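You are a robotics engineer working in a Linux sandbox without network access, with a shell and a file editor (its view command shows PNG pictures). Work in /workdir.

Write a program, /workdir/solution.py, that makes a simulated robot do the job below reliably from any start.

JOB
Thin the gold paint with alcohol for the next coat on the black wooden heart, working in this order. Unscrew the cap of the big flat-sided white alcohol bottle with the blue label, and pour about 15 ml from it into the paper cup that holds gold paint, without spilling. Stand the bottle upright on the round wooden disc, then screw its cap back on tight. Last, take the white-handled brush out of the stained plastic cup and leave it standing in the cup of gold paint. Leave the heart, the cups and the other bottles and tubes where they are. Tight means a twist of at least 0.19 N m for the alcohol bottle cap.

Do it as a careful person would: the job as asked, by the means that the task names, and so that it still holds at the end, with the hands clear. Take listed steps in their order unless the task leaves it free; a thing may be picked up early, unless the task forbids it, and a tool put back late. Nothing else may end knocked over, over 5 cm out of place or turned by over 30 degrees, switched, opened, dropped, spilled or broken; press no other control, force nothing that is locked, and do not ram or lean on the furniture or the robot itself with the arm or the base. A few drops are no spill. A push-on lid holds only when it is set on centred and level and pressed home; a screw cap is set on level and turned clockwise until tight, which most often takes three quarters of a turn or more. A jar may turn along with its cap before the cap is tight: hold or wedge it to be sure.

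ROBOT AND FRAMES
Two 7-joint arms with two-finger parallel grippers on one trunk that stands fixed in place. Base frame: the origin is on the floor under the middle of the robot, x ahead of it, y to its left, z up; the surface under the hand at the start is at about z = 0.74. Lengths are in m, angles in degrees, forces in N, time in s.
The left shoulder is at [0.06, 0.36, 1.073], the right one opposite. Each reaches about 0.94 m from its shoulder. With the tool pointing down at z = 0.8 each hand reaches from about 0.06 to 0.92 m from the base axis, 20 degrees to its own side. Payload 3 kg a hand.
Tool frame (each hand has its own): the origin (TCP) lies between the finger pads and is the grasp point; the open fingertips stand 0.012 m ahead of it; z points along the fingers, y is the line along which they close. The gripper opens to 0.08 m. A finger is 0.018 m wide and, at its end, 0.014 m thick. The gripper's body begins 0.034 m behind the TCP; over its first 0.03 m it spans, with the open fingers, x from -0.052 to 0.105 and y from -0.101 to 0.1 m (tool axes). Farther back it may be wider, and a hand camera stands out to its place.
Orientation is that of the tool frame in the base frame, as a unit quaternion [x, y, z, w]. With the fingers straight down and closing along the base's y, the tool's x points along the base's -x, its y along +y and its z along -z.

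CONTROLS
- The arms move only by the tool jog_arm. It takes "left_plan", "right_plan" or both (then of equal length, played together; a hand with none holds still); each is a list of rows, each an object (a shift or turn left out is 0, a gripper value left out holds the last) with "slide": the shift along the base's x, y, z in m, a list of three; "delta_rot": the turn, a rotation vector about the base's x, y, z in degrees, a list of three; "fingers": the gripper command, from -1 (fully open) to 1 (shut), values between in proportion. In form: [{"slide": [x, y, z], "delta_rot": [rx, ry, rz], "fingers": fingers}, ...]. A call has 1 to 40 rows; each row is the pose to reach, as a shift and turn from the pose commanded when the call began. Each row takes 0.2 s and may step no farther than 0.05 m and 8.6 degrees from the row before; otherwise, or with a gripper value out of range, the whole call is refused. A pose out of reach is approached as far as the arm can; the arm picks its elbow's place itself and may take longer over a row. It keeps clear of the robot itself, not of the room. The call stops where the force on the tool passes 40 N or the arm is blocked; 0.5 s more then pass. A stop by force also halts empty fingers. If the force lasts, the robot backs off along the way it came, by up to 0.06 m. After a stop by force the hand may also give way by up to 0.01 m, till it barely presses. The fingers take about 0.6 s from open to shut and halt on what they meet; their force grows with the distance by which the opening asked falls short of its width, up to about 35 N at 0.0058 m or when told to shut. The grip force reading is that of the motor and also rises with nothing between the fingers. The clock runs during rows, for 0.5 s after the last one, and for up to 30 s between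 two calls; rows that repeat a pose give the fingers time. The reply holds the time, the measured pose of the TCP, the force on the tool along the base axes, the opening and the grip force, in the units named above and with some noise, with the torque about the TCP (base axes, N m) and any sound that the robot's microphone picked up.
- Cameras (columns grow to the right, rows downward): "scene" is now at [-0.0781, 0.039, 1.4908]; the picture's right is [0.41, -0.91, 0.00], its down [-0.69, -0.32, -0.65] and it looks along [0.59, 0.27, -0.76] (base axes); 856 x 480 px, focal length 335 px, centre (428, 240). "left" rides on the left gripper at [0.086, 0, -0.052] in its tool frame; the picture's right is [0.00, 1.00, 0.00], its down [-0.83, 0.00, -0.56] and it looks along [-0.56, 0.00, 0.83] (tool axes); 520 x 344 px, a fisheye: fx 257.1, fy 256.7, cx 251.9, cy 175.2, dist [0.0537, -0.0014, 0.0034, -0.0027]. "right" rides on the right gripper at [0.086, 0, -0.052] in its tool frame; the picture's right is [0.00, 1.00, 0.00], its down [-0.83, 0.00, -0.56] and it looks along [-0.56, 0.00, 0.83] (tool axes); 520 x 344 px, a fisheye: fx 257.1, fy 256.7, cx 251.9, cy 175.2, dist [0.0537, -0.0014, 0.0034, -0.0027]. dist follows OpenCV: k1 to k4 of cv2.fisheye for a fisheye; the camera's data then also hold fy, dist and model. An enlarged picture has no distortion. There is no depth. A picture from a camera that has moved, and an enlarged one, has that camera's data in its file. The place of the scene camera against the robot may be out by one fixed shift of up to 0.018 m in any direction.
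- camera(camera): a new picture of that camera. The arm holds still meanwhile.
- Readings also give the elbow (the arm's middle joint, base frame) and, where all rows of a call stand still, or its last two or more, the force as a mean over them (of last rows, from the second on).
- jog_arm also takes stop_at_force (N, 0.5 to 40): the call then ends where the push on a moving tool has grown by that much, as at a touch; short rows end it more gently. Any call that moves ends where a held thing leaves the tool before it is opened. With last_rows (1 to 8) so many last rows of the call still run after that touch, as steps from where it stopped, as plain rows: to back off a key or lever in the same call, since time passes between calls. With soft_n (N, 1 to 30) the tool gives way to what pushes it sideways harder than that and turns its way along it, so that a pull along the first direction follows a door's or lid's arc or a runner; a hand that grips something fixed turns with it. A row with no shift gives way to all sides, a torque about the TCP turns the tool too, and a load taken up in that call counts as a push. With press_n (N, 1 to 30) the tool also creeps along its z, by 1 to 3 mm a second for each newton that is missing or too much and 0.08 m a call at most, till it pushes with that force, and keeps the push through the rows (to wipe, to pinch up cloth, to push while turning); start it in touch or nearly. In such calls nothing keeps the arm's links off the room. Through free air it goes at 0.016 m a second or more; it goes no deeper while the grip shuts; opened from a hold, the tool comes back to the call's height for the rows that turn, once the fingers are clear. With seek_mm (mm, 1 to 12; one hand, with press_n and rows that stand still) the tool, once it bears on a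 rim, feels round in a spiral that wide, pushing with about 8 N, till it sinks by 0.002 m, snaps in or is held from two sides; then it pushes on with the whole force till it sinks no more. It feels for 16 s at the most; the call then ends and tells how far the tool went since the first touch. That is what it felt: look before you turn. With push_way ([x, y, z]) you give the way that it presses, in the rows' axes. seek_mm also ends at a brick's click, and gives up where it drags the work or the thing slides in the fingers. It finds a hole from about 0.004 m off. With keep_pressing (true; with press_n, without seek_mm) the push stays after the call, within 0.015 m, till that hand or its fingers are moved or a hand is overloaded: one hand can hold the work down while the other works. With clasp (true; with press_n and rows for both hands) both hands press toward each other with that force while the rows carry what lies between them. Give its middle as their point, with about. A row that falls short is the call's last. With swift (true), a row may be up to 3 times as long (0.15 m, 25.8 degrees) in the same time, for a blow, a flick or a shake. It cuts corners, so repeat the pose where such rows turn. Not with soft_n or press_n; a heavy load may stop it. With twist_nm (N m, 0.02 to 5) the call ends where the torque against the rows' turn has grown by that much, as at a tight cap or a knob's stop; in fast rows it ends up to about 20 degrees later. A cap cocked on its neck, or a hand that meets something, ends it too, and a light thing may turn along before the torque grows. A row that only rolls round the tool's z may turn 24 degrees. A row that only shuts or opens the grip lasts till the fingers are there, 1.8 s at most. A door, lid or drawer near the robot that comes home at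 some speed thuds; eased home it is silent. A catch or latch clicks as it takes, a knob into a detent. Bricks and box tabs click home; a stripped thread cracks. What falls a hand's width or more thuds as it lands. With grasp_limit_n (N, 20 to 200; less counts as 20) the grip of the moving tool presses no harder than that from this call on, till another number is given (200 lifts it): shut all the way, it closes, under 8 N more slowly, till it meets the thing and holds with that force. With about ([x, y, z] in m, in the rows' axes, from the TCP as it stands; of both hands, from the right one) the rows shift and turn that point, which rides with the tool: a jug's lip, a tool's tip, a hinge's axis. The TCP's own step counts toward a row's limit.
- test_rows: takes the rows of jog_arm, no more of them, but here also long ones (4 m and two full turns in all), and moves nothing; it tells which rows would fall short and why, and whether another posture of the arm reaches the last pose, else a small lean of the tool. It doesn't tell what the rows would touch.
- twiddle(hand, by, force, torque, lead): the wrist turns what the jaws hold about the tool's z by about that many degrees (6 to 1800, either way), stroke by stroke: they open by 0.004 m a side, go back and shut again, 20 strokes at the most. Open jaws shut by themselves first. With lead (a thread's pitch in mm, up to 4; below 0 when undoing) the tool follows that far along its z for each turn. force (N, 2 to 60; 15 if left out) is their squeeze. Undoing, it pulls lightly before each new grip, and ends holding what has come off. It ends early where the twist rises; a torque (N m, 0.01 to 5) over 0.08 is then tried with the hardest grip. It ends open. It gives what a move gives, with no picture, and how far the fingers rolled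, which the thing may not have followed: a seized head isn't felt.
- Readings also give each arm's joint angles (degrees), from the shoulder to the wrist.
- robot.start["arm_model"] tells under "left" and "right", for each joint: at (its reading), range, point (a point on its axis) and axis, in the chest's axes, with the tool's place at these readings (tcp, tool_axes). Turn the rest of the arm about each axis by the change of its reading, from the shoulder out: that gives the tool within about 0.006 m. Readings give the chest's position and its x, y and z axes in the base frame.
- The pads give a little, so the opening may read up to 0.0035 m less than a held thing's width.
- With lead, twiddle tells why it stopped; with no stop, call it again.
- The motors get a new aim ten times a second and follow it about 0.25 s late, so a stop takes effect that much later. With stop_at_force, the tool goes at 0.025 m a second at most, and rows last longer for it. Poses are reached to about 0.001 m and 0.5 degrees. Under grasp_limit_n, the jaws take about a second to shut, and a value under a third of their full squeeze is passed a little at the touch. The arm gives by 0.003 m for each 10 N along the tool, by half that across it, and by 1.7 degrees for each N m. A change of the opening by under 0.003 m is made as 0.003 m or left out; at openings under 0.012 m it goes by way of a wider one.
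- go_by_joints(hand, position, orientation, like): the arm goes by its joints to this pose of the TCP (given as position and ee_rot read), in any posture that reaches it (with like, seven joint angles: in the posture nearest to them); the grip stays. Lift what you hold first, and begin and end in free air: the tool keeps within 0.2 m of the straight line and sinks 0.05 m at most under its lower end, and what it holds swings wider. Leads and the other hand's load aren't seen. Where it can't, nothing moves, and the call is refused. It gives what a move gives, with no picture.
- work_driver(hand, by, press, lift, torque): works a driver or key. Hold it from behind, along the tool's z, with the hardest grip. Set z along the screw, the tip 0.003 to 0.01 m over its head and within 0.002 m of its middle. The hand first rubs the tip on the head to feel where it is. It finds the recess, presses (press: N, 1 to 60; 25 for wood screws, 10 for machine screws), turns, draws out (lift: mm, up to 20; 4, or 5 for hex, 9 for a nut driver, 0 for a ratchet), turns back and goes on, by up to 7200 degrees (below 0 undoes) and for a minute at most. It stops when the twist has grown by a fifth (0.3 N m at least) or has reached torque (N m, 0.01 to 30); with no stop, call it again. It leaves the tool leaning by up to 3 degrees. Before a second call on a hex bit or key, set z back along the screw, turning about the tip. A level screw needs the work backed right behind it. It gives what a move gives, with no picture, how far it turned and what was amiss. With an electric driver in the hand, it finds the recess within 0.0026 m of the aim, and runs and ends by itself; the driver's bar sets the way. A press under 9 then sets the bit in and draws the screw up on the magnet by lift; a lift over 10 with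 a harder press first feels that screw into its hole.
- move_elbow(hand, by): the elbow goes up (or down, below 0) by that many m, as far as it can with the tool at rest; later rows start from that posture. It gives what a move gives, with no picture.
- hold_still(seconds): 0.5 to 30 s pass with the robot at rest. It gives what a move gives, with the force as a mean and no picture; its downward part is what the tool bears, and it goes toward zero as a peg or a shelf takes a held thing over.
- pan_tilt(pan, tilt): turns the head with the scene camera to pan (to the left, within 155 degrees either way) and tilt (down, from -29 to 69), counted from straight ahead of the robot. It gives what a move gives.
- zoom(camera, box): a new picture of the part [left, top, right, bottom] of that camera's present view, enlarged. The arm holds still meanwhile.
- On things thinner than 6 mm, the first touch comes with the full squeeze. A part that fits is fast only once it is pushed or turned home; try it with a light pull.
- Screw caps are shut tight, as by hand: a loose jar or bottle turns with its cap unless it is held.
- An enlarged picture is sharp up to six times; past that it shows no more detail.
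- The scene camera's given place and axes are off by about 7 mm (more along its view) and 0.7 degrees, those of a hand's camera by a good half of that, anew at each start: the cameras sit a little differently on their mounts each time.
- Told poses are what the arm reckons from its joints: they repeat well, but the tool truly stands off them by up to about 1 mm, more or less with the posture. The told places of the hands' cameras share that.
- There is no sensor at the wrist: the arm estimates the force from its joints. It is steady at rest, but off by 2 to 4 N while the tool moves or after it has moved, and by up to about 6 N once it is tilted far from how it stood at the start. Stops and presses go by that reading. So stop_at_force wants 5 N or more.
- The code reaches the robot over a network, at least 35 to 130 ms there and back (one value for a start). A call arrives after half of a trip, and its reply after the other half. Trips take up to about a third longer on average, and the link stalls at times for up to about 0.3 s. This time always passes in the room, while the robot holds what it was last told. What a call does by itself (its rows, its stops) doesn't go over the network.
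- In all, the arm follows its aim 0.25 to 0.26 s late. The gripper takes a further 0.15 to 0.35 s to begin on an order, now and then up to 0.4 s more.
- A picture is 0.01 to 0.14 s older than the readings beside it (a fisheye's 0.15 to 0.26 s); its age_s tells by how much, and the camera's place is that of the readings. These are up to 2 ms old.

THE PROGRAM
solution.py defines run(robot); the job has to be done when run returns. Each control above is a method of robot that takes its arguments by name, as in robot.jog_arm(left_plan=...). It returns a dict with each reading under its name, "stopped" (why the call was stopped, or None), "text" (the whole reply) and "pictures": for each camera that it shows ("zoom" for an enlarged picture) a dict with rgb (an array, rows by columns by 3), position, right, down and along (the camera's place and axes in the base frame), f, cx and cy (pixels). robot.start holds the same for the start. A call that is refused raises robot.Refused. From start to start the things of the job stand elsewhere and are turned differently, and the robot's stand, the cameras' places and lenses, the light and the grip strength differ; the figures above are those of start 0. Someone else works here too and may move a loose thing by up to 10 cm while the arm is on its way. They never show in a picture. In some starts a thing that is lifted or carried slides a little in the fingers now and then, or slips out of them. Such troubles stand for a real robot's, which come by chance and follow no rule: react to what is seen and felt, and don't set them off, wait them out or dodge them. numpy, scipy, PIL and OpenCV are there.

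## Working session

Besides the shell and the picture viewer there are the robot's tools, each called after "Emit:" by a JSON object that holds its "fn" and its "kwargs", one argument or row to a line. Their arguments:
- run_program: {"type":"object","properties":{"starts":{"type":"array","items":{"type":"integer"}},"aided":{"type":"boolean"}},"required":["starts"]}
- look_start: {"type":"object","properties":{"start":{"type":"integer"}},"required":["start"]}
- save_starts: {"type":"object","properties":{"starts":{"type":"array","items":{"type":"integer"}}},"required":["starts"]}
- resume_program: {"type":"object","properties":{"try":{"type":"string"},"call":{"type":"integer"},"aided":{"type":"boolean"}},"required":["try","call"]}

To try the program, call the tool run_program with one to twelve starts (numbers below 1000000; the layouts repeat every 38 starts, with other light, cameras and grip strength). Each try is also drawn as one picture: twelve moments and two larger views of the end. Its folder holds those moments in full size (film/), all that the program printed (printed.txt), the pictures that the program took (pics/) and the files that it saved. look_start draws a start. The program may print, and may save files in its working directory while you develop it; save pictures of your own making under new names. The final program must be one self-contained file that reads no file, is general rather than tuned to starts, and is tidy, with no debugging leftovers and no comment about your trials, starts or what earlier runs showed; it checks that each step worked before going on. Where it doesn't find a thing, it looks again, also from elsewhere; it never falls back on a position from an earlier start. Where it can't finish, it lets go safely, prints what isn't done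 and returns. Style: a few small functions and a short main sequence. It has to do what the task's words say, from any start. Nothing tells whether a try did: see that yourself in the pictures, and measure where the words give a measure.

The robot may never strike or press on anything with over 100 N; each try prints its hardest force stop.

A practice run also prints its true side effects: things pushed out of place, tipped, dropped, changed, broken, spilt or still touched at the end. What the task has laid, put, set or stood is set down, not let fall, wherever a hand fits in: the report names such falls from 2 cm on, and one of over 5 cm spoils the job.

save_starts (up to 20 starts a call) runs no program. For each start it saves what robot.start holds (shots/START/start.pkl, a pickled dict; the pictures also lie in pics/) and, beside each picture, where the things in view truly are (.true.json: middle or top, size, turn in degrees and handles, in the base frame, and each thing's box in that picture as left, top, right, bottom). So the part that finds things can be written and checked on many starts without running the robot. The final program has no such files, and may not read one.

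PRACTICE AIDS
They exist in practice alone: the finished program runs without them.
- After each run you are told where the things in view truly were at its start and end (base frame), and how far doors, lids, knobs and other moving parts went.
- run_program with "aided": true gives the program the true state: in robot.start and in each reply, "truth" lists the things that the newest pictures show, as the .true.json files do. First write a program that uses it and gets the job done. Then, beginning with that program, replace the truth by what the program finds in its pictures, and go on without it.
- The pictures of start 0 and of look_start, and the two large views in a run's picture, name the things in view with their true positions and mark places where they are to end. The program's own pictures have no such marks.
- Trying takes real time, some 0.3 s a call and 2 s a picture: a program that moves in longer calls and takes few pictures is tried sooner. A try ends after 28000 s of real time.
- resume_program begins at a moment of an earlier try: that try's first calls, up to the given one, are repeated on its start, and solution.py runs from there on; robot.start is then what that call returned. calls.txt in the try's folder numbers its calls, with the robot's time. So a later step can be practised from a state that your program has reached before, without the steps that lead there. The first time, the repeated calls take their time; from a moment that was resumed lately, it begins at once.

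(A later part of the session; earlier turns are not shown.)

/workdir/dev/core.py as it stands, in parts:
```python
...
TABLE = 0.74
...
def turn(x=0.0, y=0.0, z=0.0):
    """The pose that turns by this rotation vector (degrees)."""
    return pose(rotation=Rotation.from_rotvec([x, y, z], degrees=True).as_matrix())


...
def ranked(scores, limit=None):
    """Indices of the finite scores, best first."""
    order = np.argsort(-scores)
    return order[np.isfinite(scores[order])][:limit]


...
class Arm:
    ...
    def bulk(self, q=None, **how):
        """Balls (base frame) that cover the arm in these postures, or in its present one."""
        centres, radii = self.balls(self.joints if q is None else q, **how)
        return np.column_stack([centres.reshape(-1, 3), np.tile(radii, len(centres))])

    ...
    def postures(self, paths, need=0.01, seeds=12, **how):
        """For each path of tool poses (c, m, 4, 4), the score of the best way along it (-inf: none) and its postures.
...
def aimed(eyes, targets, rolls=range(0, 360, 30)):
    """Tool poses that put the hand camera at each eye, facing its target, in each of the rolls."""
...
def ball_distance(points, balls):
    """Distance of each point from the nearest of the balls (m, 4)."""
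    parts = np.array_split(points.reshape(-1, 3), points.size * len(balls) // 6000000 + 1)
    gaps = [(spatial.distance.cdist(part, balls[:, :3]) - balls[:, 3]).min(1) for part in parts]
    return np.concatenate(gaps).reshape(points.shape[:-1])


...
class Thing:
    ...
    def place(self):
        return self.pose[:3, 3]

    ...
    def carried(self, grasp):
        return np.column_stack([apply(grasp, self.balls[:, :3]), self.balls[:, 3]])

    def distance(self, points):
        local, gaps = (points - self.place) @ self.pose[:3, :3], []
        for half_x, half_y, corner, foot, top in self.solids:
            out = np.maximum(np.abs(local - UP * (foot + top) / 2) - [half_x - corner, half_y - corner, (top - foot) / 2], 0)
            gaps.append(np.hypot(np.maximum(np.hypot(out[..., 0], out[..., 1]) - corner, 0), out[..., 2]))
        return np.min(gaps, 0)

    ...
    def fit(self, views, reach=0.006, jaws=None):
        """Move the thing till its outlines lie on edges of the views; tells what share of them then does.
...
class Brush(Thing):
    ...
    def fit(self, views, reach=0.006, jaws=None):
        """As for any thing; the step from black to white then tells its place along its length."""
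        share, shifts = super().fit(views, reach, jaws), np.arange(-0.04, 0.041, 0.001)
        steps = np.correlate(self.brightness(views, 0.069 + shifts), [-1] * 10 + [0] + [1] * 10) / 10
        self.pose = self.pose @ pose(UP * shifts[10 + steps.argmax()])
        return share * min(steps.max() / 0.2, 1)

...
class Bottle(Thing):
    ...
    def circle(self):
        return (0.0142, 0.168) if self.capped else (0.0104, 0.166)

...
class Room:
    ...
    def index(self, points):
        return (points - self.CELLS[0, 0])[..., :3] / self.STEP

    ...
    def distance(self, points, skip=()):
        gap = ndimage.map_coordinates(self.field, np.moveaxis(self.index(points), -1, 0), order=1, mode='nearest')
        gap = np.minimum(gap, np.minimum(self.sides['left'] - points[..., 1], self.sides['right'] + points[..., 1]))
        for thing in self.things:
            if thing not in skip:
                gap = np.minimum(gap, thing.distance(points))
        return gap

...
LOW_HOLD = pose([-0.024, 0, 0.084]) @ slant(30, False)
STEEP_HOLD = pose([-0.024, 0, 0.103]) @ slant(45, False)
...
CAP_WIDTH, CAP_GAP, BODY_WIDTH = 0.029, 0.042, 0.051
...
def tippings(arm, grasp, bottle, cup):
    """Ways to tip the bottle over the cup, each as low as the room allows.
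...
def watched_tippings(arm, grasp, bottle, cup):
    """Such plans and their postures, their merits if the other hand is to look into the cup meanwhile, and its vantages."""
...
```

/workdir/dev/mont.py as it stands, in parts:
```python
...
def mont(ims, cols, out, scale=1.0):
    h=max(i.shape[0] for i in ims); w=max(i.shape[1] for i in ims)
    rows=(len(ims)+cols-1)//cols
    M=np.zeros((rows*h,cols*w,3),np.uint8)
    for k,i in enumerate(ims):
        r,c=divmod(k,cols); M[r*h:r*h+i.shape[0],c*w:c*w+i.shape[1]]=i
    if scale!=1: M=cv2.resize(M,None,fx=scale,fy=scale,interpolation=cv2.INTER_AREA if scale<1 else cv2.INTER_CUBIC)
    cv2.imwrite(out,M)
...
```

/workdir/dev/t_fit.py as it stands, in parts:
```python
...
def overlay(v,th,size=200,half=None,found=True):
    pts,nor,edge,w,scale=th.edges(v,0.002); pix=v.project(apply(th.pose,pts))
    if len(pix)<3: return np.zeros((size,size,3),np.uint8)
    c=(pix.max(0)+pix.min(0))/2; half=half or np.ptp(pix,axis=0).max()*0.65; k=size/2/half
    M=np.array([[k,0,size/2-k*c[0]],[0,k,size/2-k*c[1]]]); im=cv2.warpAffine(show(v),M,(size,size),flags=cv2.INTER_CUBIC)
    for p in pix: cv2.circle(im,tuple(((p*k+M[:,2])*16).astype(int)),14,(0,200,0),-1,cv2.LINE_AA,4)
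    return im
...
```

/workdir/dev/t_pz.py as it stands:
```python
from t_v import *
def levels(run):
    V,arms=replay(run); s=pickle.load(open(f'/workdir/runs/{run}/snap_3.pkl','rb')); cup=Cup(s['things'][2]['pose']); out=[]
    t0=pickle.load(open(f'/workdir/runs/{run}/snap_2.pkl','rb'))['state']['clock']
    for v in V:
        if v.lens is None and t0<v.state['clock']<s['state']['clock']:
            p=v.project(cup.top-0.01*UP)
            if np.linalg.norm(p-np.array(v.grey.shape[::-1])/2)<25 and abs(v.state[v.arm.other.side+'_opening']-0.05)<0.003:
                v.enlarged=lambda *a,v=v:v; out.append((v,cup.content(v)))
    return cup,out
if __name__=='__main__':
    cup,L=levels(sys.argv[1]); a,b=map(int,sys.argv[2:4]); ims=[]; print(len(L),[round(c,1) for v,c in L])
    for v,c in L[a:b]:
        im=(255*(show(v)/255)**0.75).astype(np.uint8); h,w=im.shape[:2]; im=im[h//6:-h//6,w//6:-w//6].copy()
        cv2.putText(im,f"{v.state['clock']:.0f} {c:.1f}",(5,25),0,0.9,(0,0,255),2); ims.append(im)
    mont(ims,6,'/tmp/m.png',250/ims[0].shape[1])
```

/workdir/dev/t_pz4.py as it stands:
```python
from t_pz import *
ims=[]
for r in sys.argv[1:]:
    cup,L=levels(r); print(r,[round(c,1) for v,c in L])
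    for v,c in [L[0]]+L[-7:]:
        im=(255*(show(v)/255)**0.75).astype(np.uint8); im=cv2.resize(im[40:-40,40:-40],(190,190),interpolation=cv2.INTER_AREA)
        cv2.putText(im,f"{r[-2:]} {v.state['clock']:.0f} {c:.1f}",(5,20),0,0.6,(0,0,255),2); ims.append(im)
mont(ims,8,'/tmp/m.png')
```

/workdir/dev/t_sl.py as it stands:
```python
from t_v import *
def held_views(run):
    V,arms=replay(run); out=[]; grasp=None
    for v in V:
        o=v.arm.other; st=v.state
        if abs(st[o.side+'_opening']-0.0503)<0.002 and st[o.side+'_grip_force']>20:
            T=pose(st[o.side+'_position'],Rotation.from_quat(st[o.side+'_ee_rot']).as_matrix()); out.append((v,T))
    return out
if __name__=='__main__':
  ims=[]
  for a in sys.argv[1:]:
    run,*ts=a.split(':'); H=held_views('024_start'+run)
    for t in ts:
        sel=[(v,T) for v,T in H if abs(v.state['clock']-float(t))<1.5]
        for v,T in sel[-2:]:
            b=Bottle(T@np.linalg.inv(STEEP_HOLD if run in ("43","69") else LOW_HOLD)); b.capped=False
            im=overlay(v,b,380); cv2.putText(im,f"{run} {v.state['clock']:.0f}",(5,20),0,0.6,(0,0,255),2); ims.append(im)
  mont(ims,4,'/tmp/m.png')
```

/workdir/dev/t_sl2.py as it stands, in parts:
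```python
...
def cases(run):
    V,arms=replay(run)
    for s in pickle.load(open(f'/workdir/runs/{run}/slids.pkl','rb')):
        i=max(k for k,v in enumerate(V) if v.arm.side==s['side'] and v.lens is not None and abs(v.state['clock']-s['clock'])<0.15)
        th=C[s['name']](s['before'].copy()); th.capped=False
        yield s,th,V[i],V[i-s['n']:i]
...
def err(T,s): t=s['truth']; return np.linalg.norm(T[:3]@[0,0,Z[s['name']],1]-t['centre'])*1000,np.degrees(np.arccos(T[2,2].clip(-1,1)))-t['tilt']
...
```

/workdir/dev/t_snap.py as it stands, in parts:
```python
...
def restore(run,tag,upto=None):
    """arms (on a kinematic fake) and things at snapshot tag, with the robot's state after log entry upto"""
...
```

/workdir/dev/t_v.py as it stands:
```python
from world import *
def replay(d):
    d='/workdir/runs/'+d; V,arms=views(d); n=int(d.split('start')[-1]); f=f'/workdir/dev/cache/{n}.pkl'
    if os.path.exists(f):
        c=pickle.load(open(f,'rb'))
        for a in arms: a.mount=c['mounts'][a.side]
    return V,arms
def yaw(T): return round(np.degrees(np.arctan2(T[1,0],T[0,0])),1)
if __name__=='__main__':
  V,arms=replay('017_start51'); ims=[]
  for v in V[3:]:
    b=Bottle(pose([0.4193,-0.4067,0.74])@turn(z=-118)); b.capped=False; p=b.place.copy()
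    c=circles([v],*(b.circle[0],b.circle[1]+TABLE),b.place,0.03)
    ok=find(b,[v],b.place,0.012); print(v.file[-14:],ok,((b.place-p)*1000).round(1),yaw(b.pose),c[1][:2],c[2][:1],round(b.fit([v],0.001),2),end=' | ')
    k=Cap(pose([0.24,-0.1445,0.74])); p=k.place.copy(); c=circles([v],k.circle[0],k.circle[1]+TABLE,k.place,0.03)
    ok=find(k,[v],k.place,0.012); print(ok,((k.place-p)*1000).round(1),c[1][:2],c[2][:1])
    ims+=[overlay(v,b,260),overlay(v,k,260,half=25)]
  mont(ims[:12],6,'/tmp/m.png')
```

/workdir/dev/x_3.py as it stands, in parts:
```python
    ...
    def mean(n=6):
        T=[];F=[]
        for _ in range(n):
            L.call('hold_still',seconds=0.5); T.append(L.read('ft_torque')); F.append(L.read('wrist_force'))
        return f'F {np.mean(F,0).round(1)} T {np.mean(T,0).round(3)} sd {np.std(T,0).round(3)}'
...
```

```bash
cd /workdir; cat /tmp/a.txt; cat > dev/t_hi.py <<'E'
from t_snap import *
import time
run=sys.argv[1]
arms,things=restore(run,2); bottle,cap,cup,disc=things[:4]; room=arms[0].room
print('cup',cup.place,'bottle',bottle.place,'disc',disc.place,'tum',things[5].place,'cap',cap.place)
for arm in arms:
  for hold in (LOW_HOLD,STEEP_HOLD):
    t=time.time(); plans,ways,merits,v=watched_tippings(arm,np.linalg.inv(hold),bottle,cup); 
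    _,scores,_=tippings(arm,np.linalg.inv(hold),bottle,cup)
    print(arm.side,hold[2,3],'feasible',[(plans[i,0],plans[i,1],plans[i,2+8:2+10].mean().round(3),scores[i].round(2),merits[i].round(2)) for i in ranked(scores,5)],'lowest',[(plans[i,0],plans[i,1],plans[i,10:12].mean().round(3)) for i in np.argsort(plans[:,10:12].mean(1))[:3]])
import matplotlib; matplotlib.use('Agg'); import matplotlib.pyplot as plt
plt.figure(figsize=(9,9)); plt.imshow(room.height-TABLE,vmin=0,vmax=0.25,extent=[-0.96,0.96,0.6+0.96,0.6-0.96]); plt.colorbar()
for t in things: plt.plot(t.place[1],t.place[0],'r+'); plt.text(t.place[1],t.place[0],type(t).__name__,color='w')
plt.xlim(cup.place[1]+0.4,cup.place[1]-0.4); plt.ylim(cup.place[0]-0.4,cup.place[0]+0.4); plt.savefig('/tmp/m.png',dpi=90)
E
/tmp/py t_hi.py 033_start112 2>&1 | sed 's/np.float64//g'
```

```text
033_start112 738_zoom.png True [0.58 0.23] slope 48 0.58 0.43 0.21 0.0 [-3. -0.  0.]
033_start112 761_zoom.png True [0.59 0.22] slope 48 0.57 0.35 0.17 8.0 [ 5. -0. -0.]
033_start112 781_zoom.png True [0.6  0.22] slope 48 0.59 0.41 0.2 4.0 [ 1. -0.  0.]
033_start112 802_zoom.png True [0.58 0.22] slope 48 0.62 0.34 0.17 4.0 [ 2. -0. -0.]
033_start112 828_zoom.png True [0.56 0.17] slope 59 0.6 0.65 0.46 0.0 [-2.  1.  1.]
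033_start103 740_zoom.png True [0.54 0.22] slope 40 0.55 0.55 0.42 4.0 [-1. -1. -0.]
033_start88 733_zoom.png True [0.52 0.19] slope 53 0.45 0.63 0.93 0.0 [ 1.  0. -0.]
033_start77 666_zoom.png True [0.55 0.18] slope 52 0.49 0.67 0.84 0.0 [1. 0. 1.]
cup [ 0.8443 -0.3771  0.74  ] bottle [ 0.3926 -0.3811  0.74  ] disc [ 0.9451 -0.3282  0.74  ] tum [ 0.5278 -0.357   0.74  ] cap [0.408 0.132 0.74 ]
right 0.084 feasible [((260.0), (35.0), (0.034), (-1.1), (-inf)), ((80.0), (0.0), (0.068), (-1.44), (-inf)), ((270.0), (35.0), (0.054), (-1.88), (-inf)), ((70.0), (0.0), (0.072), (-2.19), (-inf)), ((280.0), (0.0), (0.08), (-2.37), (-inf))] lowest [((250.0), (-35.0), (0.03)), ((190.0), (35.0), (0.03)), ((200.0), (-35.0), (0.03))]
right 0.103 feasible [((260.0), (35.0), (0.098), (-2.47), (-inf)), ((270.0), (35.0), (0.106), (-2.77), (-inf)), ((280.0), (35.0), (0.118), (-3.22), (-inf)), ((240.0), (60.0), (0.094), (-3.25), (-inf)), ((70.0), (-35.0), (0.128), (-3.39), (-inf))] lowest [((80.0), (60.0), (0.03)), ((190.0), (35.0), (0.03)), ((200.0), (-35.0), (0.03))]
left 0.084 feasible [] lowest [((250.0), (-35.0), (0.03)), ((190.0), (35.0), (0.03)), ((200.0), (-35.0), (0.03))]
left 0.103 feasible [] lowest [((80.0), (60.0), (0.03)), ((190.0), (35.0), (0.03)), ((200.0), (-35.0), (0.03))]
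Traceback (most recent call last):
  File "/workdir/dev/t_hi.py", line 11, in <module>
    import matplotlib; matplotlib.use('Agg'); import matplotlib.pyplot as plt
    ^^^^^^^^^^^^^^^^^
ModuleNotFoundError: No module named 'matplotlib'
```

```bash
cd /workdir; cat > dev/t_hi.py <<'E'
from t_snap import *
import time
run=sys.argv[1]
arms,things=restore(run,2); bottle,cap,cup,disc=things[:4]; room=arms[0].room
print('cup',cup.place,'bottle',bottle.place,'disc',disc.place,'tum',things[5].place,'cap',cap.place)
arm=arms[0]; o=arm.other; grasp=np.linalg.inv(LOW_HOLD)
plans,scores,ways=tippings(arm,grasp,bottle,cup)
for i in ranked(scores,4):
    partner = arm.bulk(ways[i], opening=BODY_WIDTH, load=bottle.carried(grasp)); print(plans[i,:2],scores[i])
    for b in range(60,200,15):
        out=[]
        for slope in (45,52,60,68):
          for reach in (0.28,0.38,0.52):
            off=(turn(z=b)@turn(y=-slope))[:3,0]*reach; lines=cup.top+np.linspace(0.15,1,18)[:,None]*off
            g1=room.distance(lines)[4:].min(); g2=ball_distance(lines,partner)[4:].min()
            s,w=o.postures(aimed(cup.top+off,cup.top)[:,None],need=0.015,seeds=3,partner=partner); s2,w=o.postures(aimed(cup.top+off,cup.top)[:,None],need=0.015,seeds=3)
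            out.append(('r' if g1<0.01 else '.')+('p' if g2<0.01 else '.')+('K' if s2.max()==-np.inf else 'C' if s.max()==-np.inf else '.'))
        print('  ',b,' '.join(out))
im=cv2.applyColorMap(np.uint8(np.clip((room.height-TABLE)/0.25,0,1)*255),cv2.COLORMAP_JET)[::-1,::-1]; im=cv2.resize(im,None,fx=4,fy=4,interpolation=cv2.INTER_NEAREST)
for t in things:
    i,j=room.index(t.place)[:2]; p=(int((len(room.height)-1-j)*4),int((len(room.height)-1-i)*4)); cv2.circle(im,p,5,(255,255,255),-1); cv2.putText(im,type(t).__name__,p,0,0.6,(255,255,255),1)
cv2.imwrite('/tmp/m.png',im[200:1000,300:1200])
E
/tmp/py t_hi.py 033_start112 2>&1 | sed 's/np.float64//g'
```

```text
cup [ 0.8443 -0.3771  0.74  ] bottle [ 0.3926 -0.3811  0.74  ] disc [ 0.9451 -0.3282  0.74  ] tum [ 0.5278 -0.357   0.74  ] cap [0.408 0.132 0.74 ]
[80.  0.] -1.3864900583612254
   60 ..K ..K ..K ..K ..K ..K ..K ..K ..K .pK .pK .pK
   75 ..K ..K ..K ..K ..K ..K ..K ..K ..K .pK .pK .pK
   90 ..K ... ... ..K ..C ... ..K ..K ..C .pK .pK .pK
   105 ... ... ... ..K ... ... .pK .pC .p. .pK .pK .p.
   120 ..C ... ... .pC .p. .p. .pK .pC .p. .pK .pC .p.
   135 .pC .p. .p. .pC .pC .p. .pK .pC .p. .pK .pC .p.
   150 ..C .pC .p. .pK .pC .p. .pK .pC .p. .pK .pC .pC
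   165 ... .pC .pC ..K .pC .pC .pK .pC .pC .pK .pK .pC
   180 ..K ..C .pC ..K .pC .pC .pK .pK .pC .pK .pK .pK
   195 r.K r.K rpK rpK rpK .pK .pK .pK .pK .pK .pK .pK
[70.  0.] -2.1912300477666866
   60 ..K ..K ..K ..K ..K ..K ..K ..K ..K .pK .pK .pK
   75 ..K ..K ..K ..K ..K ..K ..K ..K ..K .pK .pK .pK
   90 ..K ..C ... ..K ..K ... ..K ..K ..K .pK .pK .pK
   105 ... ... ... .pK .p. .p. .pK .pC .p. .pK .pK .pC
   120 ..C ... ... .pC .p. .p. .pK .pC .p. .pK .pK .pC
   135 .pC .pC .p. .pC .pC .p. .pK .pC .p. .pK .pK .pC
   150 ..C .pC .p. .pC .pC .p. .pK .pC .p. .pK .pK .pC
   165 ..C .pC .pC ..C .pC .pC .pK .pK .pC .pK .pK .pC
   180 ..K ..C .pC .pK .pK .pC .pK .pK .pC .pK .pK .pK
   195 rpK rpK rpK rpK rpK .pK .pK .pK .pK .pK .pK .pK
[280.   0.] -2.3632707076825494
   60 .pK .pK .pK .pK .pK .pK .pK .pK .pK .pK .pK .pK
   75 .pK .pK .pK .pK .pK .pK .pK .pK .pK .pK .pK .pK
   90 .pK .pC .pC .pK .pK .pC .pK .pK .pK .pK .pK .pK
   105 .pC .pC .pC .pK .pC .pC .pK .pC .pC .pK .pK .pC
   120 .pC .pC .pC .pC .pC .pC .pK .pC .pC .pK .pC .pC
   135 .pC .pC .pC .pC .pC .pC .pC .pC .pC .pK .pC .pC
   150 ..C ..C .pC .pC .pC .pC .pK .pC .pC .pK .pK .pC
   165 .pK .pC .pC .pK .pC .pC .pK .pC .pC .pK .pK .pK
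   180 ..K ..C .pC ..K ..C .pC .pK .pK .pC .pK .pK .pK
   195 r.K r.K r.K r.K r.K .pK ..K ..K ..K .pK .pK .pK
[100. -35.] -2.4738453291272404
   60 ..K ..K ..K ..K ..K ..K ..K ..K ..K ..K ..K ..K
   75 ..K ..K ..K ..K ..K ..K ..K ..K ..K ..K ..K ..K
   90 ..K ... ... ..K ... ... ..K ..K ..K ..K ..K ..K
   105 ..C ... ... ..C ... ... ..K ..C ... ..K ..K ...
   120 .pC .p. .p. .pC .p. .p. .pK .pC .p. .pK .pC .p.
   135 .pC .pC .p. .pK .pC .p. .pC .pC .p. .pK .pC .pC
   150 .pC .pC .pC .pC .pC .p. .pK .pC .p. .pK .pK .pC
   165 .pC .pC .pC .pK .pC .pC .pK .pC .pC .pK .pK .pC
   180 .pK .pC .pC .pK .pC .pC .pK .pK .pC .pK .pK .pK
   195 rpK rpK rpK rpK rpK .pK .pK .pK .pK .pK .pK .pK
```

View /tmp/m.png

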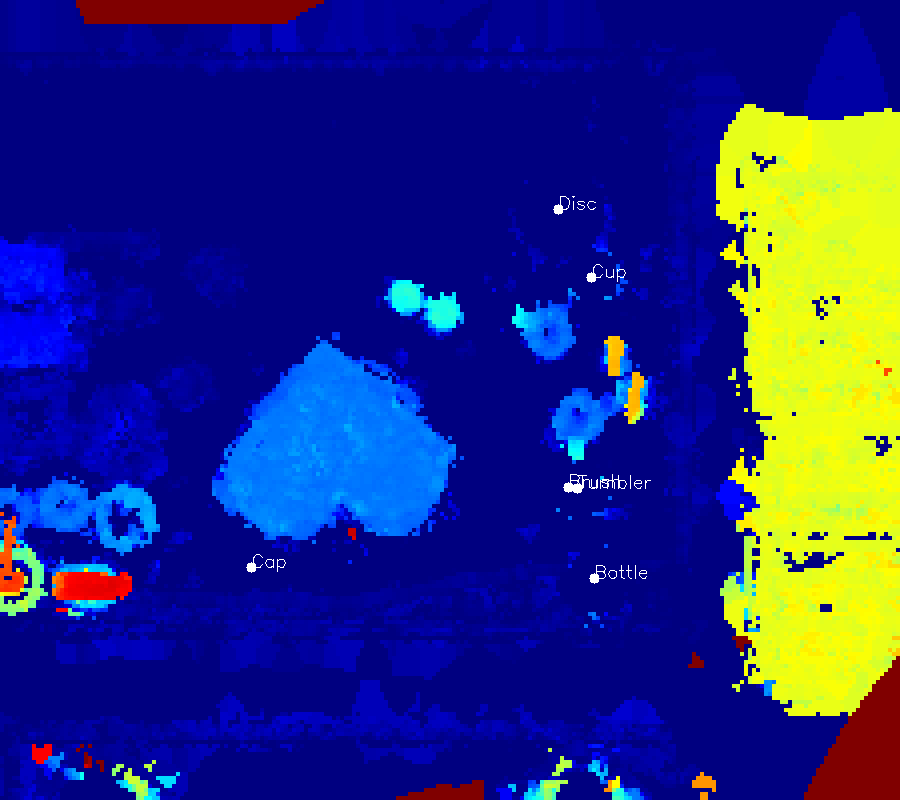

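```bash
cd /workdir; for f in runs/0[23]*/printed.txt; do echo -n "$f: "; grep -o "dose [a-z]* \[[^]]*\]" $f | tr '\n' ' '; grep -o "paint [0-9.]* h [0-9.]*" $f | tr '\n' ' '; echo; done | grep paint; ls runs/033_start112; cat runs/033_start88/printed.txt; cat runs/033_start103/printed.txt; cat runs/033_start77/printed.txt
```

```text
runs/024_start38/printed.txt: dose right [120.   0.] paint 10.2 h 0.038 
runs/024_start43/printed.txt: dose right [310.  35.] paint 12.7 h 0.035 
runs/024_start46/printed.txt: dose right [110.   0.] paint 11.2 h 0.032 
runs/024_start51/printed.txt: dose right [30. 35.] paint 11.2 h 0.034 
runs/024_start55/printed.txt: dose right [150.  35.] paint 13.7 h 0.056 
runs/024_start69/printed.txt: dose left [250.  35.] paint 13.4 h 0.04 
runs/026_start46/printed.txt: dose right [100.   0.] paint 11.2 h 0.03 
runs/026_start47/printed.txt: dose left [320. -35.] paint 14.0 h 0.062 
runs/026_start51/printed.txt: dose right [40. 35.] paint 10.9 h 0.039 
runs/026_start55/printed.txt: dose right [140.  35.] paint 12.7 h 0.04 
runs/026_start61/printed.txt: dose left [340.   0.] paint 13.0 h 0.135 
runs/032_start41/printed.txt: dose right [20.  0.] paint 12.1 h 0.093 
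runs/032_start47/printed.txt: dose left [320. -35.] paint 14.3 h 0.066 
runs/032_start61/printed.txt: dose left [350. -35.] paint 14.0 h 0.114 
runs/032_start64/printed.txt: dose right [140.   0.] paint 13.7 h 0.053 
runs/032_start74/printed.txt: dose right [ 60. -60.] paint 13.7 h 0.075 
runs/032_start75/printed.txt: dose right [60. 35.] paint 12.1 h 0.03 
runs/033_start103/printed.txt: dose right [20. 60.] dose right [20. 60.] paint 12.7 h 0.035 
runs/033_start112/printed.txt: dose right [ 90. -60.] paint 12.1 h 0.179 
runs/033_start77/printed.txt: dose right [100.   0.] paint 12.4 h 0.03 
runs/033_start88/printed.txt: dose right [110. -35.] paint 12.1 h 0.055 
calls.txt
film
film.png
log.jsonl
pics
printed.txt
slids.pkl
snap_1.pkl
snap_2.pkl
snap_3.pkl
snap_4.pkl
snap_5.pkl
solution.py
survey.pkl
[1 t=258] [2 t=537]   stopped: jog_arm stopped in row 5 (right hand): the held thing left the tool; the commanded pose is now the measured one
< pour take_up take lift t=573> Trouble: the right hand is stopped as it lifts.
dose right [110. -35.] slid alcoh 4 t=702 err 3>1 tilt 3; slid alcoh 7 t=713 err 1>1 tilt 1; slid alcoh 7 t=804 err 1>1 tilt 1; 86.7:5.4/4.3 86.7:7.1/7.2 87.2:17.5/13.7 86.2:20.0/18.2 paint 12.1 h 0.055 [3 t=877] [4 t=926] < close_bottle steady over_cap travel t=970> Trouble: the right arm finds no clear way.
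pecks 1 off(tool) [ 0.  -0.3  0. ] z 3.9 screwed 451 two [5 t=1206] The job is done.
[1 t=246] [2 t=514] slid alcoh 9 t=598 err 2>7 tilt -1; slid alcoh 0 t=623 err 8>8 tilt -1; dose right [20. 60.] slid alcoh 0 t=632 err 9>9 tilt -0; slid alcoh 0 t=644 err 9>9 tilt 0; slid alcoh 17 t=655 err 9>15 tilt 5; < pour dose dose t=661> Trouble: the bottle has slid too far to go on pouring.
dose right [20. 60.] slid alcoh 5 t=852 err 3>2 tilt 1; 83.4:2.2/0.8 84.0:4.2/4.5 84.6:8.8/8.4 85.0:14.4/13.4 84.3:16.1/15.5 paint 12.7 h 0.035 [3 t=959] [4 t=1030] pecks 1 off(tool) [-0.7 -0.6  0. ] z 3.9 screwed 452 two [5 t=1220] slid brush 0 t=1261 err 4>4 tilt -2; The job is done.
[1 t=238] [2 t=508] dose right [100.   0.] slid alcoh 4 t=582 err 1>3 tilt -1; 67.8:-0.9/0.0 70.0:-0.9/0.0 72.2:-2.8/0.0 73.0:-2.8/0.0 74.0:-2.8/0.0 74.9:-2.8/0.0 76.0:-2.8/0.0 77.0:-2.8/0.0 77.8:-2.8/0.0 slid alcoh 0 t=684 err 4>4 tilt -1; 78.7:-2.8/0.0 79.7:-2.8/0.0 80.6:-2.5/0.0 slid alcoh 0 t=718 err 4>4 tilt -1; 81.6:-2.8/0.0 82.5:-2.8/0.0 83.4:1.6/0.0 84.4:6.5/5.8 84.8:9.5/9.5 85.2:15.0/14.2 paint 12.4 h 0.03 [3 t=790] [4 t=859] pecks 1 off(tool) [-0.1  0.1 -0. ] z 4.0 screwed 450 two [5 t=1046] The job is done.
```

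```bash
cd /workdir; cp runs/033_start98/survey.pkl /tmp/ 2>/dev/null; /tmp/py t_pz4.py 033_start112 033_start88 033_start103 033_start77
```

```text
033_start112 [np.float64(11.8), np.float64(12.1), np.float64(12.1), np.float64(12.4), np.float64(12.4), np.float64(12.1), np.float64(12.4), np.float64(12.1), np.float64(12.4), np.float64(12.1), np.float64(12.4), np.float64(12.4), np.float64(16.2), np.float64(18.5), np.float64(19.9), np.float64(25.7), np.float64(29.2)]
033_start88 [np.float64(12.1), np.float64(12.1), np.float64(12.7), np.float64(12.7), np.float64(12.1), np.float64(12.7), np.float64(12.1), np.float64(12.1), np.float64(12.1), np.float64(12.7), np.float64(12.7), np.float64(12.7), np.float64(11.8), np.float64(17.5), np.float64(19.2), np.float64(29.6), np.float64(32.1)]
033_start103 [np.float64(13.4), np.float64(13.4), np.float64(13.4), np.float64(13.0), np.float64(13.0), np.float64(13.0), np.float64(13.0), np.float64(13.0), np.float64(13.0), np.float64(13.0), np.float64(13.0), np.float64(13.4), np.float64(14.9), np.float64(16.9), np.float64(21.5), np.float64(27.1), np.float64(28.9)]
033_start77 [np.float64(12.4), np.float64(11.5), np.float64(11.5), np.float64(9.6), np.float64(9.6), np.float64(9.6), np.float64(9.6), np.float64(9.6), np.float64(9.6), np.float64(9.6), np.float64(9.6), np.float64(9.6), np.float64(9.9), np.float64(9.6), np.float64(9.6), np.float64(14.0), np.float64(18.9), np.float64(21.9), np.float64(27.4)]
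```

View /tmp/m.png

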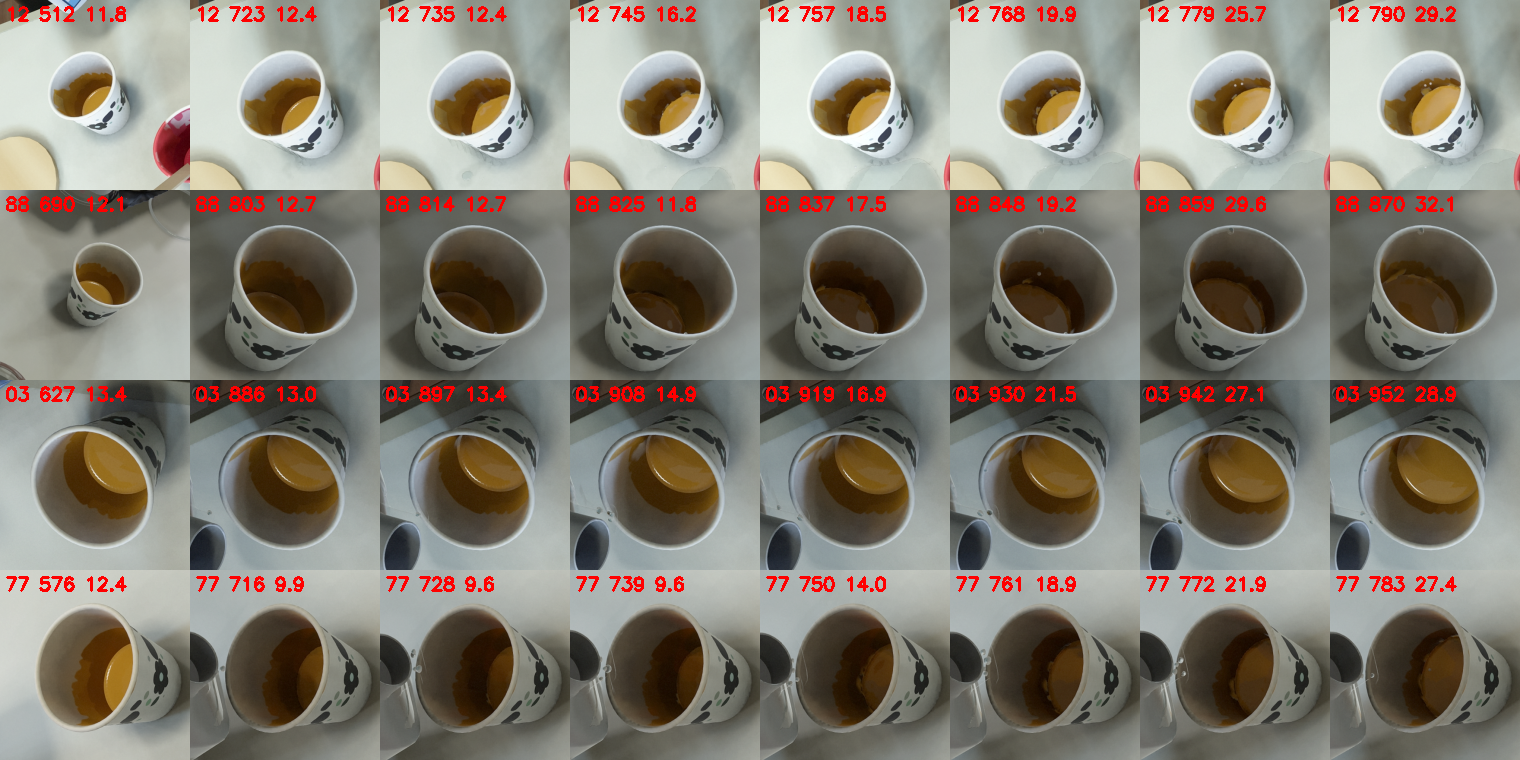

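```bash
cd /workdir; python3 - <<'E'
import json
L=[json.loads(l) for l in open('/workdir/runs/033_start77/log.jsonl')]
seen={}
for e in L:
    for t in e['r'].get('truth') or []: seen[t['name']]=t
for k,t in seen.items():
    if 'gold' in k or 'alcohol' in k or 'paper' in k: print(t)
print(list(seen))
E
cat dev/t_pf.py; cat dev/t_sd.py dev/t_sl4.py
```

```text
{'name': 'alcohol bottle', 'centre': [0.485, -0.208, 0.829], 'size': [0.076, 0.051, 0.166], 'yaw': -76.0, 'tilt': 0, 'foot_top_z': [0.746, 0.912]}
{'name': 'gold paint cup', 'centre': [0.508, 0.054, 0.768], 'size': [0.054, 0.054, 0.056], 'yaw': -106.0, 'tilt': 0, 'foot_top_z': [0.74, 0.796]}
{'name': 'gold paint flip lid', 'centre': [0.582, -0.204, 0.836], 'handles': [[0.591, -0.216, 0.837]], 'moves': 'turns', 'axis': [-0.82, -0.57, 0.0], 'pivot': [0.574, -0.192, 0.832], 'now': -0.0, 'shut_open': [0.0, 150.0]}
{'name': 'gold paint cap', 'centre': [0.582, -0.204, 0.824], 'size': [0.027, 0.027, 0.016], 'yaw': -1.0, 'tilt': 0, 'foot_top_z': [0.816, 0.831]}
{'name': 'gold paint bottle', 'centre': [0.582, -0.204, 0.784], 'size': [0.033, 0.033, 0.088], 'yaw': -1.0, 'tilt': 0, 'foot_top_z': [0.74, 0.828]}
{'name': 'alcohol bottle cap', 'centre': [0.485, -0.208, 0.908], 'size': [0.029, 0.029, 0.015], 'yaw': 58.0, 'tilt': 0, 'foot_top_z': [0.9, 0.915]}
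{'name': 'alcohol sprayer trigger', 'centre': [1.015, -0.645, 0.92], 'handles': [[1.015, -0.638, 0.915]], 'moves': 'turns', 'axis': [-1.0, 0.0, 0.0], 'pivot': [1.015, -0.649, 0.943], 'now': -0.0, 'shut_open': [0.0, 20.0]}
{'name': 'alcohol sprayer', 'centre': [1.015, -0.675, 0.852], 'size': [0.099, 0.052, 0.225], 'yaw': -90.0, 'tilt': 0, 'foot_top_z': [0.74, 0.965]}
{'name': 'clean paper cup', 'centre': [0.895, -0.715, 0.768], 'size': [0.054, 0.054, 0.056], 'yaw': -70.0, 'tilt': 0, 'foot_top_z': [0.74, 0.796]}
['alcohol bottle', 'gold paint cup', 'round blank', 'art brush', 'red paint tube', 'texture paste tube', 'gold paint flip lid', 'gold paint cap', 'pearl paint flip lid', 'pearl paint cap', 'tube cap', 'red stir stick', 'gold paint bottle', 'red paint cup', 'pearl paint bottle', 'tote lid', 'portion cup', 'storage tote', 'painted heart', 'alcohol bottle cap', 'silver stir stick', 'alcohol sprayer trigger', 'pouring cup', 'medium pump', 'small heart', 'alcohol sprayer', 'clean paper cup', 'craft brush', 'silver paint cup', 'stained cup', 'sanding block', 'wet plaque', 'sponge']
import core,numpy as np
from core import *
rng=np.random.default_rng(1)
def sim(k=1.1,noise=1.7,bias=1.0,verbose=False,onset=None):
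    on=rng.uniform(76,88) if onset is None else onset; V=0; f=Flow(0,3000); big=0
    for n in range(40):
        if f.missing()<1: break
        t=f.next_tilt(); p=k*max(t-on-V/11+rng.normal(0,.1),0)**1.5*rng.lognormal(0,.2); V+=p; big=max(big,p)
        m=V*bias+rng.normal(0,min(.2+.3*V,noise)); f.update(t,m)
        if verbose: print(f'{t:.1f}:{p:.1f}/{V:.1f}/{m:.1f}/{DOSE-f.missing():.1f}',end=' ')
    if verbose: print()
    return V,n,big
for i in range(4): sim(verbose=True)
for kw in [{},dict(k=.7),dict(k=1.6),dict(noise=2.5),dict(bias=1.1)]:
    r=np.array([sim(**kw) for _ in range(40)]); print(kw,'V',r[:,0].mean().round(1),r[:,0].std().round(2),r[:,0].min().round(1),r[:,0].max().round(1),'n',r[:,1].mean(),r[:,1].max(),'big',r[:,2].mean().round(1),r[:,2].max().round(1))
import sys,pickle,numpy as np
np.set_printoptions(precision=4,suppress=True,linewidth=160)
Z={'alcohol bottle':0.083,'cap':0.0075,'brush':0.08}
for r in sys.argv[1:]:
    print(r)
    for s in pickle.load(open(f'/workdir/runs/{r}/slids.pkl','rb')):
        t=s['truth']; z=Z[s['name']]
        f=lambda T:(np.round((T[:3]@[0,0,z,1]-t['centre'])*1000).astype(int).tolist(),round(np.degrees(np.arccos(T[2,2].clip(-1,1)))-t['tilt'],1)) if t else None
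        print(' ',s['name'][:5],s['side'][0],s['n'],round(s['clock']),f(s['before']),'' if np.allclose(s['before'],s['after']) else ('->',f(s['after'])))
from t_sl2 import *
ims=[]
for run in('032_start41','032_start47','032_start61'):
    for s,th,own,vs in cases(run):
        if s['name']=='brush' and not np.allclose(s['before'],s['after']):
            for T in(s['before'],s['after']):
                th.pose=T; ims+=[overlay(v,th,250) for v in(own,*vs)]
            th.pose=s['before']; print(run,round(th.fit([own,*vs],0.003,own.tool),2),err(th.pose,s),end=' '); th.pose=s['after']; print(round(th.fit([own,*vs],0.003,own.tool),2),err(th.pose,s))
mont(ims,6,'/tmp/m.png')
```

```bash
cd /workdir; cat dev/t_lip.py; ls -la dev/t_lip.py dev/t_p[2-6].py dev/t_pp.py; cat dev/t_p6.py dev/t_pp.py; cat runs/026_start61/printed.txt; grep -n "def tipped" -A8 runs/026_start61/solution.py; grep -n "throw" runs/*/solution.py | awk -F: '{print $1, $3 $4}' | sort | uniq | head -20
```

```text
from t_sl import *
ims=[]
for run in sys.argv[1:]:
    s=pickle.load(open(f'/workdir/runs/{run}/snap_3.pkl','rb')); cup=Cup(s['things'][2]['pose']); t1=s['state']['clock']
    H=[(v,T) for v,T in held_views(run) if v.state['clock']<t1]
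    sel=[(v,T) for v,T in H if v.lens is None and np.linalg.norm(v.project(cup.top-0.01*UP)-np.array(v.grey.shape[::-1])/2)>25]
    v,T=sel[-1]
    b=Bottle(T@np.linalg.inv(LOW_HOLD)); b.capped=False
    rim=apply(b.pose,ring(0.0104,0.166)); lip=rim[rim[:,2].argmin()]
    print(run,'lip-cup',((lip-cup.top)*1000).round(1),'toward cam',unit((v.eye-cup.top)[:2]).round(2),'tilt',np.degrees(np.arccos(b.pose[2,2])).round(1))
    ims.append(overlay(v,b,500))
mont(ims,3,'/tmp/m.png')
-rw-r--r-- 1 agent agent  717 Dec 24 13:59 dev/t_lip.py
-rw-r--r-- 1 agent agent  760 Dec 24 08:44 dev/t_p2.py
-rw-r--r-- 1 agent agent 1239 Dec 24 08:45 dev/t_p3.py
-rw-r--r-- 1 agent agent  664 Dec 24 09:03 dev/t_p4.py
-rw-r--r-- 1 agent agent 1089 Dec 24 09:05 dev/t_p5.py
-rw-r--r-- 1 agent agent 1118 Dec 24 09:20 dev/t_p6.py
-rw-r--r-- 1 agent agent  608 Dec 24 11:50 dev/t_pp.py
from t_plan import *
HOLDS={'low':LOW_HOLD,'up15':pose([-0.024,0,0.075])@slant(15,True),'up0':pose([-0.024,0,0.085])@slant(3,True),'dn15':pose([-0.024,0,0.108])@slant(15,False),'up30':pose([-0.024,0,0.06])@slant(30,True)}
for n in map(int,sys.argv[1:]):
    robot,room,T,arms=(setup2 if n>37 else setup)(n); b=T['bottle']; R,L=arms
    for a in arms: a.park()
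    sp=room.spots(0.06,[b]); sp=sp[np.max([np.linalg.norm(sp-a.points[0],axis=1) for a in arms],0)<0.98]
    places=standing(sp,20)
    for H in arms:
      for name,hold in HOLDS.items():
        t=time.time()
        s,w=H.postures(places[:,None]@hold_path(hold)[:2],skip=[b],opening=OPEN,seeds=10)
        best=[]
        for i in ranked(s,150):
            P,o,_=best_arc(H.other,places[i],b,cap_grips((90,65,45,30),30),[40],partner=H.bulk(w[i,:2]))
            if o.max()>0: best.append((round(min(o.max(),s[i]),2),places[i][:2,3].round(2).tolist(),round(np.degrees(np.arctan2(places[i][1,0],places[i][0,0]))),o.argmax()//12))
        print(n,len(sp),H.side,name,np.isfinite(s).sum(),len(best),sorted(best)[::-1][:3],f'{time.time()-t:.0f}s',flush=True)
from t_plan import *
for n in map(int,sys.argv[1:]):
    robot,room,T,arms=setup(n); b=T['bottle']; R,L=arms; disc=T['disc']; cup=T['cup']
    for a in arms: a.park()
    for a in arms:
      for hn,h in(('low',LOW_HOLD),('steep',STEEP_HOLD)):
        t=time.time(); r=reach(a,h,b,standing(disc.top,30)).max()
        if r==-np.inf: continue
        plans,m,w,v=watched_tippings(a,np.linalg.inv(h),b,cup); i=m.argmax()
        print(n,a.side,hn,round(r,2),round(m[i],2),*([plans[i,:2],(plans[i,6:]*1000).round(),round(v[i][0].max(),2)] if np.isfinite(m[i]) else [len(v)]),f'{time.time()-t:.0f}s',flush=True)
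[1 t=9] [2 t=209] dose left [340.   0.] slid alcoh 4 t=293 err 1>1 tilt -2; slid alcoh 5 t=304 err 2>4 tilt 0; 84.7: 3.5 3.5; 85.6: 7.8 7.8; 86.3: 14.8 14.4; paint 13.0 h 0.135 [3 t=471] [4 t=539] screwed 445 two [5 t=736] < move_brush approach t=875> Trouble: the stained cup with the brush does not stay in its place.
< move_brush approach t=1018> Trouble: the stained cup with the brush does not stay in its place.
< move_brush approach t=1156> Trouble: the stained cup with the brush does not stay in its place.
< move_brush approach t=1290> Trouble: the stained cup with the brush does not stay in its place.
Not done: stand the brush in the gold paint
1356:def tipped(tilt, bearing, edge):
1357-    """The bottle as it tips toward bearing over this edge of its mouth, in the frame of the spot that it pours from."""
1358-    back = np.interp(tilt, [0, 30], [-0.08, -THROW])
1359-    return turn(z=bearing) @ pose([back, 0, 0]) @ turn(y=tilt) @ pose([-0.011, 0, -0.166]) @ turn(z=edge)
1360-
1361-
1362-def tippings(arm, grasp, bottle, cup):
1363-    """Ways to tip the bottle over the cup, each as low as the room allows.
1364-
runs/032_start41/solution.py     return np.stack(np.broadcast_arrays(-throw * np.cos(angle), -throw * np.sin(angle), height), -1)
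runs/032_start41/solution.py     throw, angle = 0.036 * np.sqrt(height), np.radians(bearing)
runs/032_start47/solution.py     return np.stack(np.broadcast_arrays(-throw * np.cos(angle), -throw * np.sin(angle), height), -1)
runs/032_start47/solution.py     throw, angle = 0.036 * np.sqrt(height), np.radians(bearing)
runs/032_start61/solution.py     return np.stack(np.broadcast_arrays(-throw * np.cos(angle), -throw * np.sin(angle), height), -1)
runs/032_start61/solution.py     throw, angle = 0.036 * np.sqrt(height), np.radians(bearing)
runs/032_start64/solution.py     return np.stack(np.broadcast_arrays(-throw * np.cos(angle), -throw * np.sin(angle), height), -1)
runs/032_start64/solution.py     throw, angle = 0.036 * np.sqrt(height), np.radians(bearing)
runs/032_start74/solution.py     return np.stack(np.broadcast_arrays(-throw * np.cos(angle), -throw * np.sin(angle), height), -1)
runs/032_start74/solution.py     throw, angle = 0.036 * np.sqrt(height), np.radians(bearing)
runs/032_start75/solution.py     return np.stack(np.broadcast_arrays(-throw * np.cos(angle), -throw * np.sin(angle), height), -1)
runs/032_start75/solution.py     throw, angle = 0.036 * np.sqrt(height), np.radians(bearing)
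runs/033_start103/solution.py     return np.stack(np.broadcast_arrays(-throw * np.cos(angle), -throw * np.sin(angle), height), -1)
runs/033_start103/solution.py     throw, angle = 0.036 * np.sqrt(height), np.radians(bearing)
runs/033_start112/solution.py     return np.stack(np.broadcast_arrays(-throw * np.cos(angle), -throw * np.sin(angle), height), -1)
runs/033_start112/solution.py     throw, angle = 0.036 * np.sqrt(height), np.radians(bearing)
runs/033_start113/solution.py     return np.stack(np.broadcast_arrays(-throw * np.cos(angle), -throw * np.sin(angle), height), -1)
runs/033_start113/solution.py     throw, angle = 0.036 * np.sqrt(height), np.radians(bearing)
runs/033_start77/solution.py     return np.stack(np.broadcast_arrays(-throw * np.cos(angle), -throw * np.sin(angle), height), -1)
runs/033_start77/solution.py     throw, angle = 0.036 * np.sqrt(height), np.radians(bearing)
```

```bash
cd /workdir; cat dev/t_sl2.py; cat > dev/t_sl6.py <<'E'
from t_sl2 import *
ims=[]
for run in sys.argv[1:]:
    for s,th,own,vs in cases(run):
        if s['name']=='alcohol bottle' and s['truth'] and err(s['after'],s)[0]>3 and not np.allclose(s['before'],s['after']):
            for T in(s['before'],s['after']):
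                th.pose=T; ims+=[overlay(v,th,300) for v in(own,*vs)][:3]
                while len(ims)%3: ims.append(ims[-1]*0)
            th.pose=s['before']; print(run,s['clock'],round(th.fit([own,*vs],0.003,own.tool),2),err(th.pose,s),end=' '); th.pose=s['after']; print(round(th.fit([own,*vs],0.003,own.tool),2),err(th.pose,s))
mont(ims[:24],6,'/tmp/m.png')
E
/tmp/py t_sl6.py 033_start103 033_start112 033_start77
```

```text
from t_snap import *
import core
Z={'alcohol bottle':0.083,'cap':0.0075,'brush':0.08}; C={'alcohol bottle':Bottle,'cap':Cap,'brush':Brush}
def cases(run):
    V,arms=replay(run)
    for s in pickle.load(open(f'/workdir/runs/{run}/slids.pkl','rb')):
        i=max(k for k,v in enumerate(V) if v.arm.side==s['side'] and v.lens is not None and abs(v.state['clock']-s['clock'])<0.15)
        th=C[s['name']](s['before'].copy()); th.capped=False
        yield s,th,V[i],V[i-s['n']:i]
class A:
    def __init__(a,th,own): a.held=th; a.pose=own.tool; a.grasp=np.linalg.inv(a.pose)@th.pose; a.picture=lambda:own; a.hold=lambda t:0
def err(T,s): t=s['truth']; return np.linalg.norm(T[:3]@[0,0,Z[s['name']],1]-t['centre'])*1000,np.degrees(np.arccos(T[2,2].clip(-1,1)))-t['tilt']
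if __name__=='__main__':
  core.MARGIN=0.08; rng=np.random.default_rng(1)
  for run in sys.argv[1:]:
    print(run)
    for k,(s,th,own,vs) in enumerate(cases(run)):
        if s['name'][0]=='a' and s['n']==1 and k%4: continue
        e0=err(th.pose,s); r=slid(A(th,own),*vs); e1=err(th.pose,s); out=f"{s['name'][:5]} n{s['n']} t={s['clock']:.0f} prior {e0[0]:.0f},{e0[1]:.1f} -> {r*1000:.0f}: {e1[0]:.0f},{e1[1]:.1f} |"
        for d,p in((0.005,0),(0.012,4),(0.003,-8),(0.03,2)):
            th.pose=own.tool@turn(y=-p)@np.linalg.inv(own.tool)@raised(s['before'],d); r=slid(A(th,own),*vs); e1=err(th.pose,s); out+=f"  {r*1000:.0f}: {e1[0]:.0f},{e1[1]:.1f}"
        print(out,flush=True)
033_start103 598.5 0.4 (np.float64(2.644433051204507), np.float64(-2.6965299758744776)) 0.56 (np.float64(7.130753241697855), np.float64(-1.328387175758039))
033_start103 655.2 0.31 (np.float64(9.101595493137989), np.float64(0.0001962904647285768)) 0.33 (np.float64(14.350306466289307), np.float64(5.39988506738635))
033_start112 713.5 0.42 (np.float64(0.5725580742485481), np.float64(0.25731460591231325)) 0.5 (np.float64(4.644244189164751), np.float64(1.0171305626804497))
033_start77 582.1 0.55 (np.float64(2.477619156743216), np.float64(-0.8953850881400243)) 0.52 (np.float64(3.5630722774177594), np.float64(-0.6541856803968713))
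```

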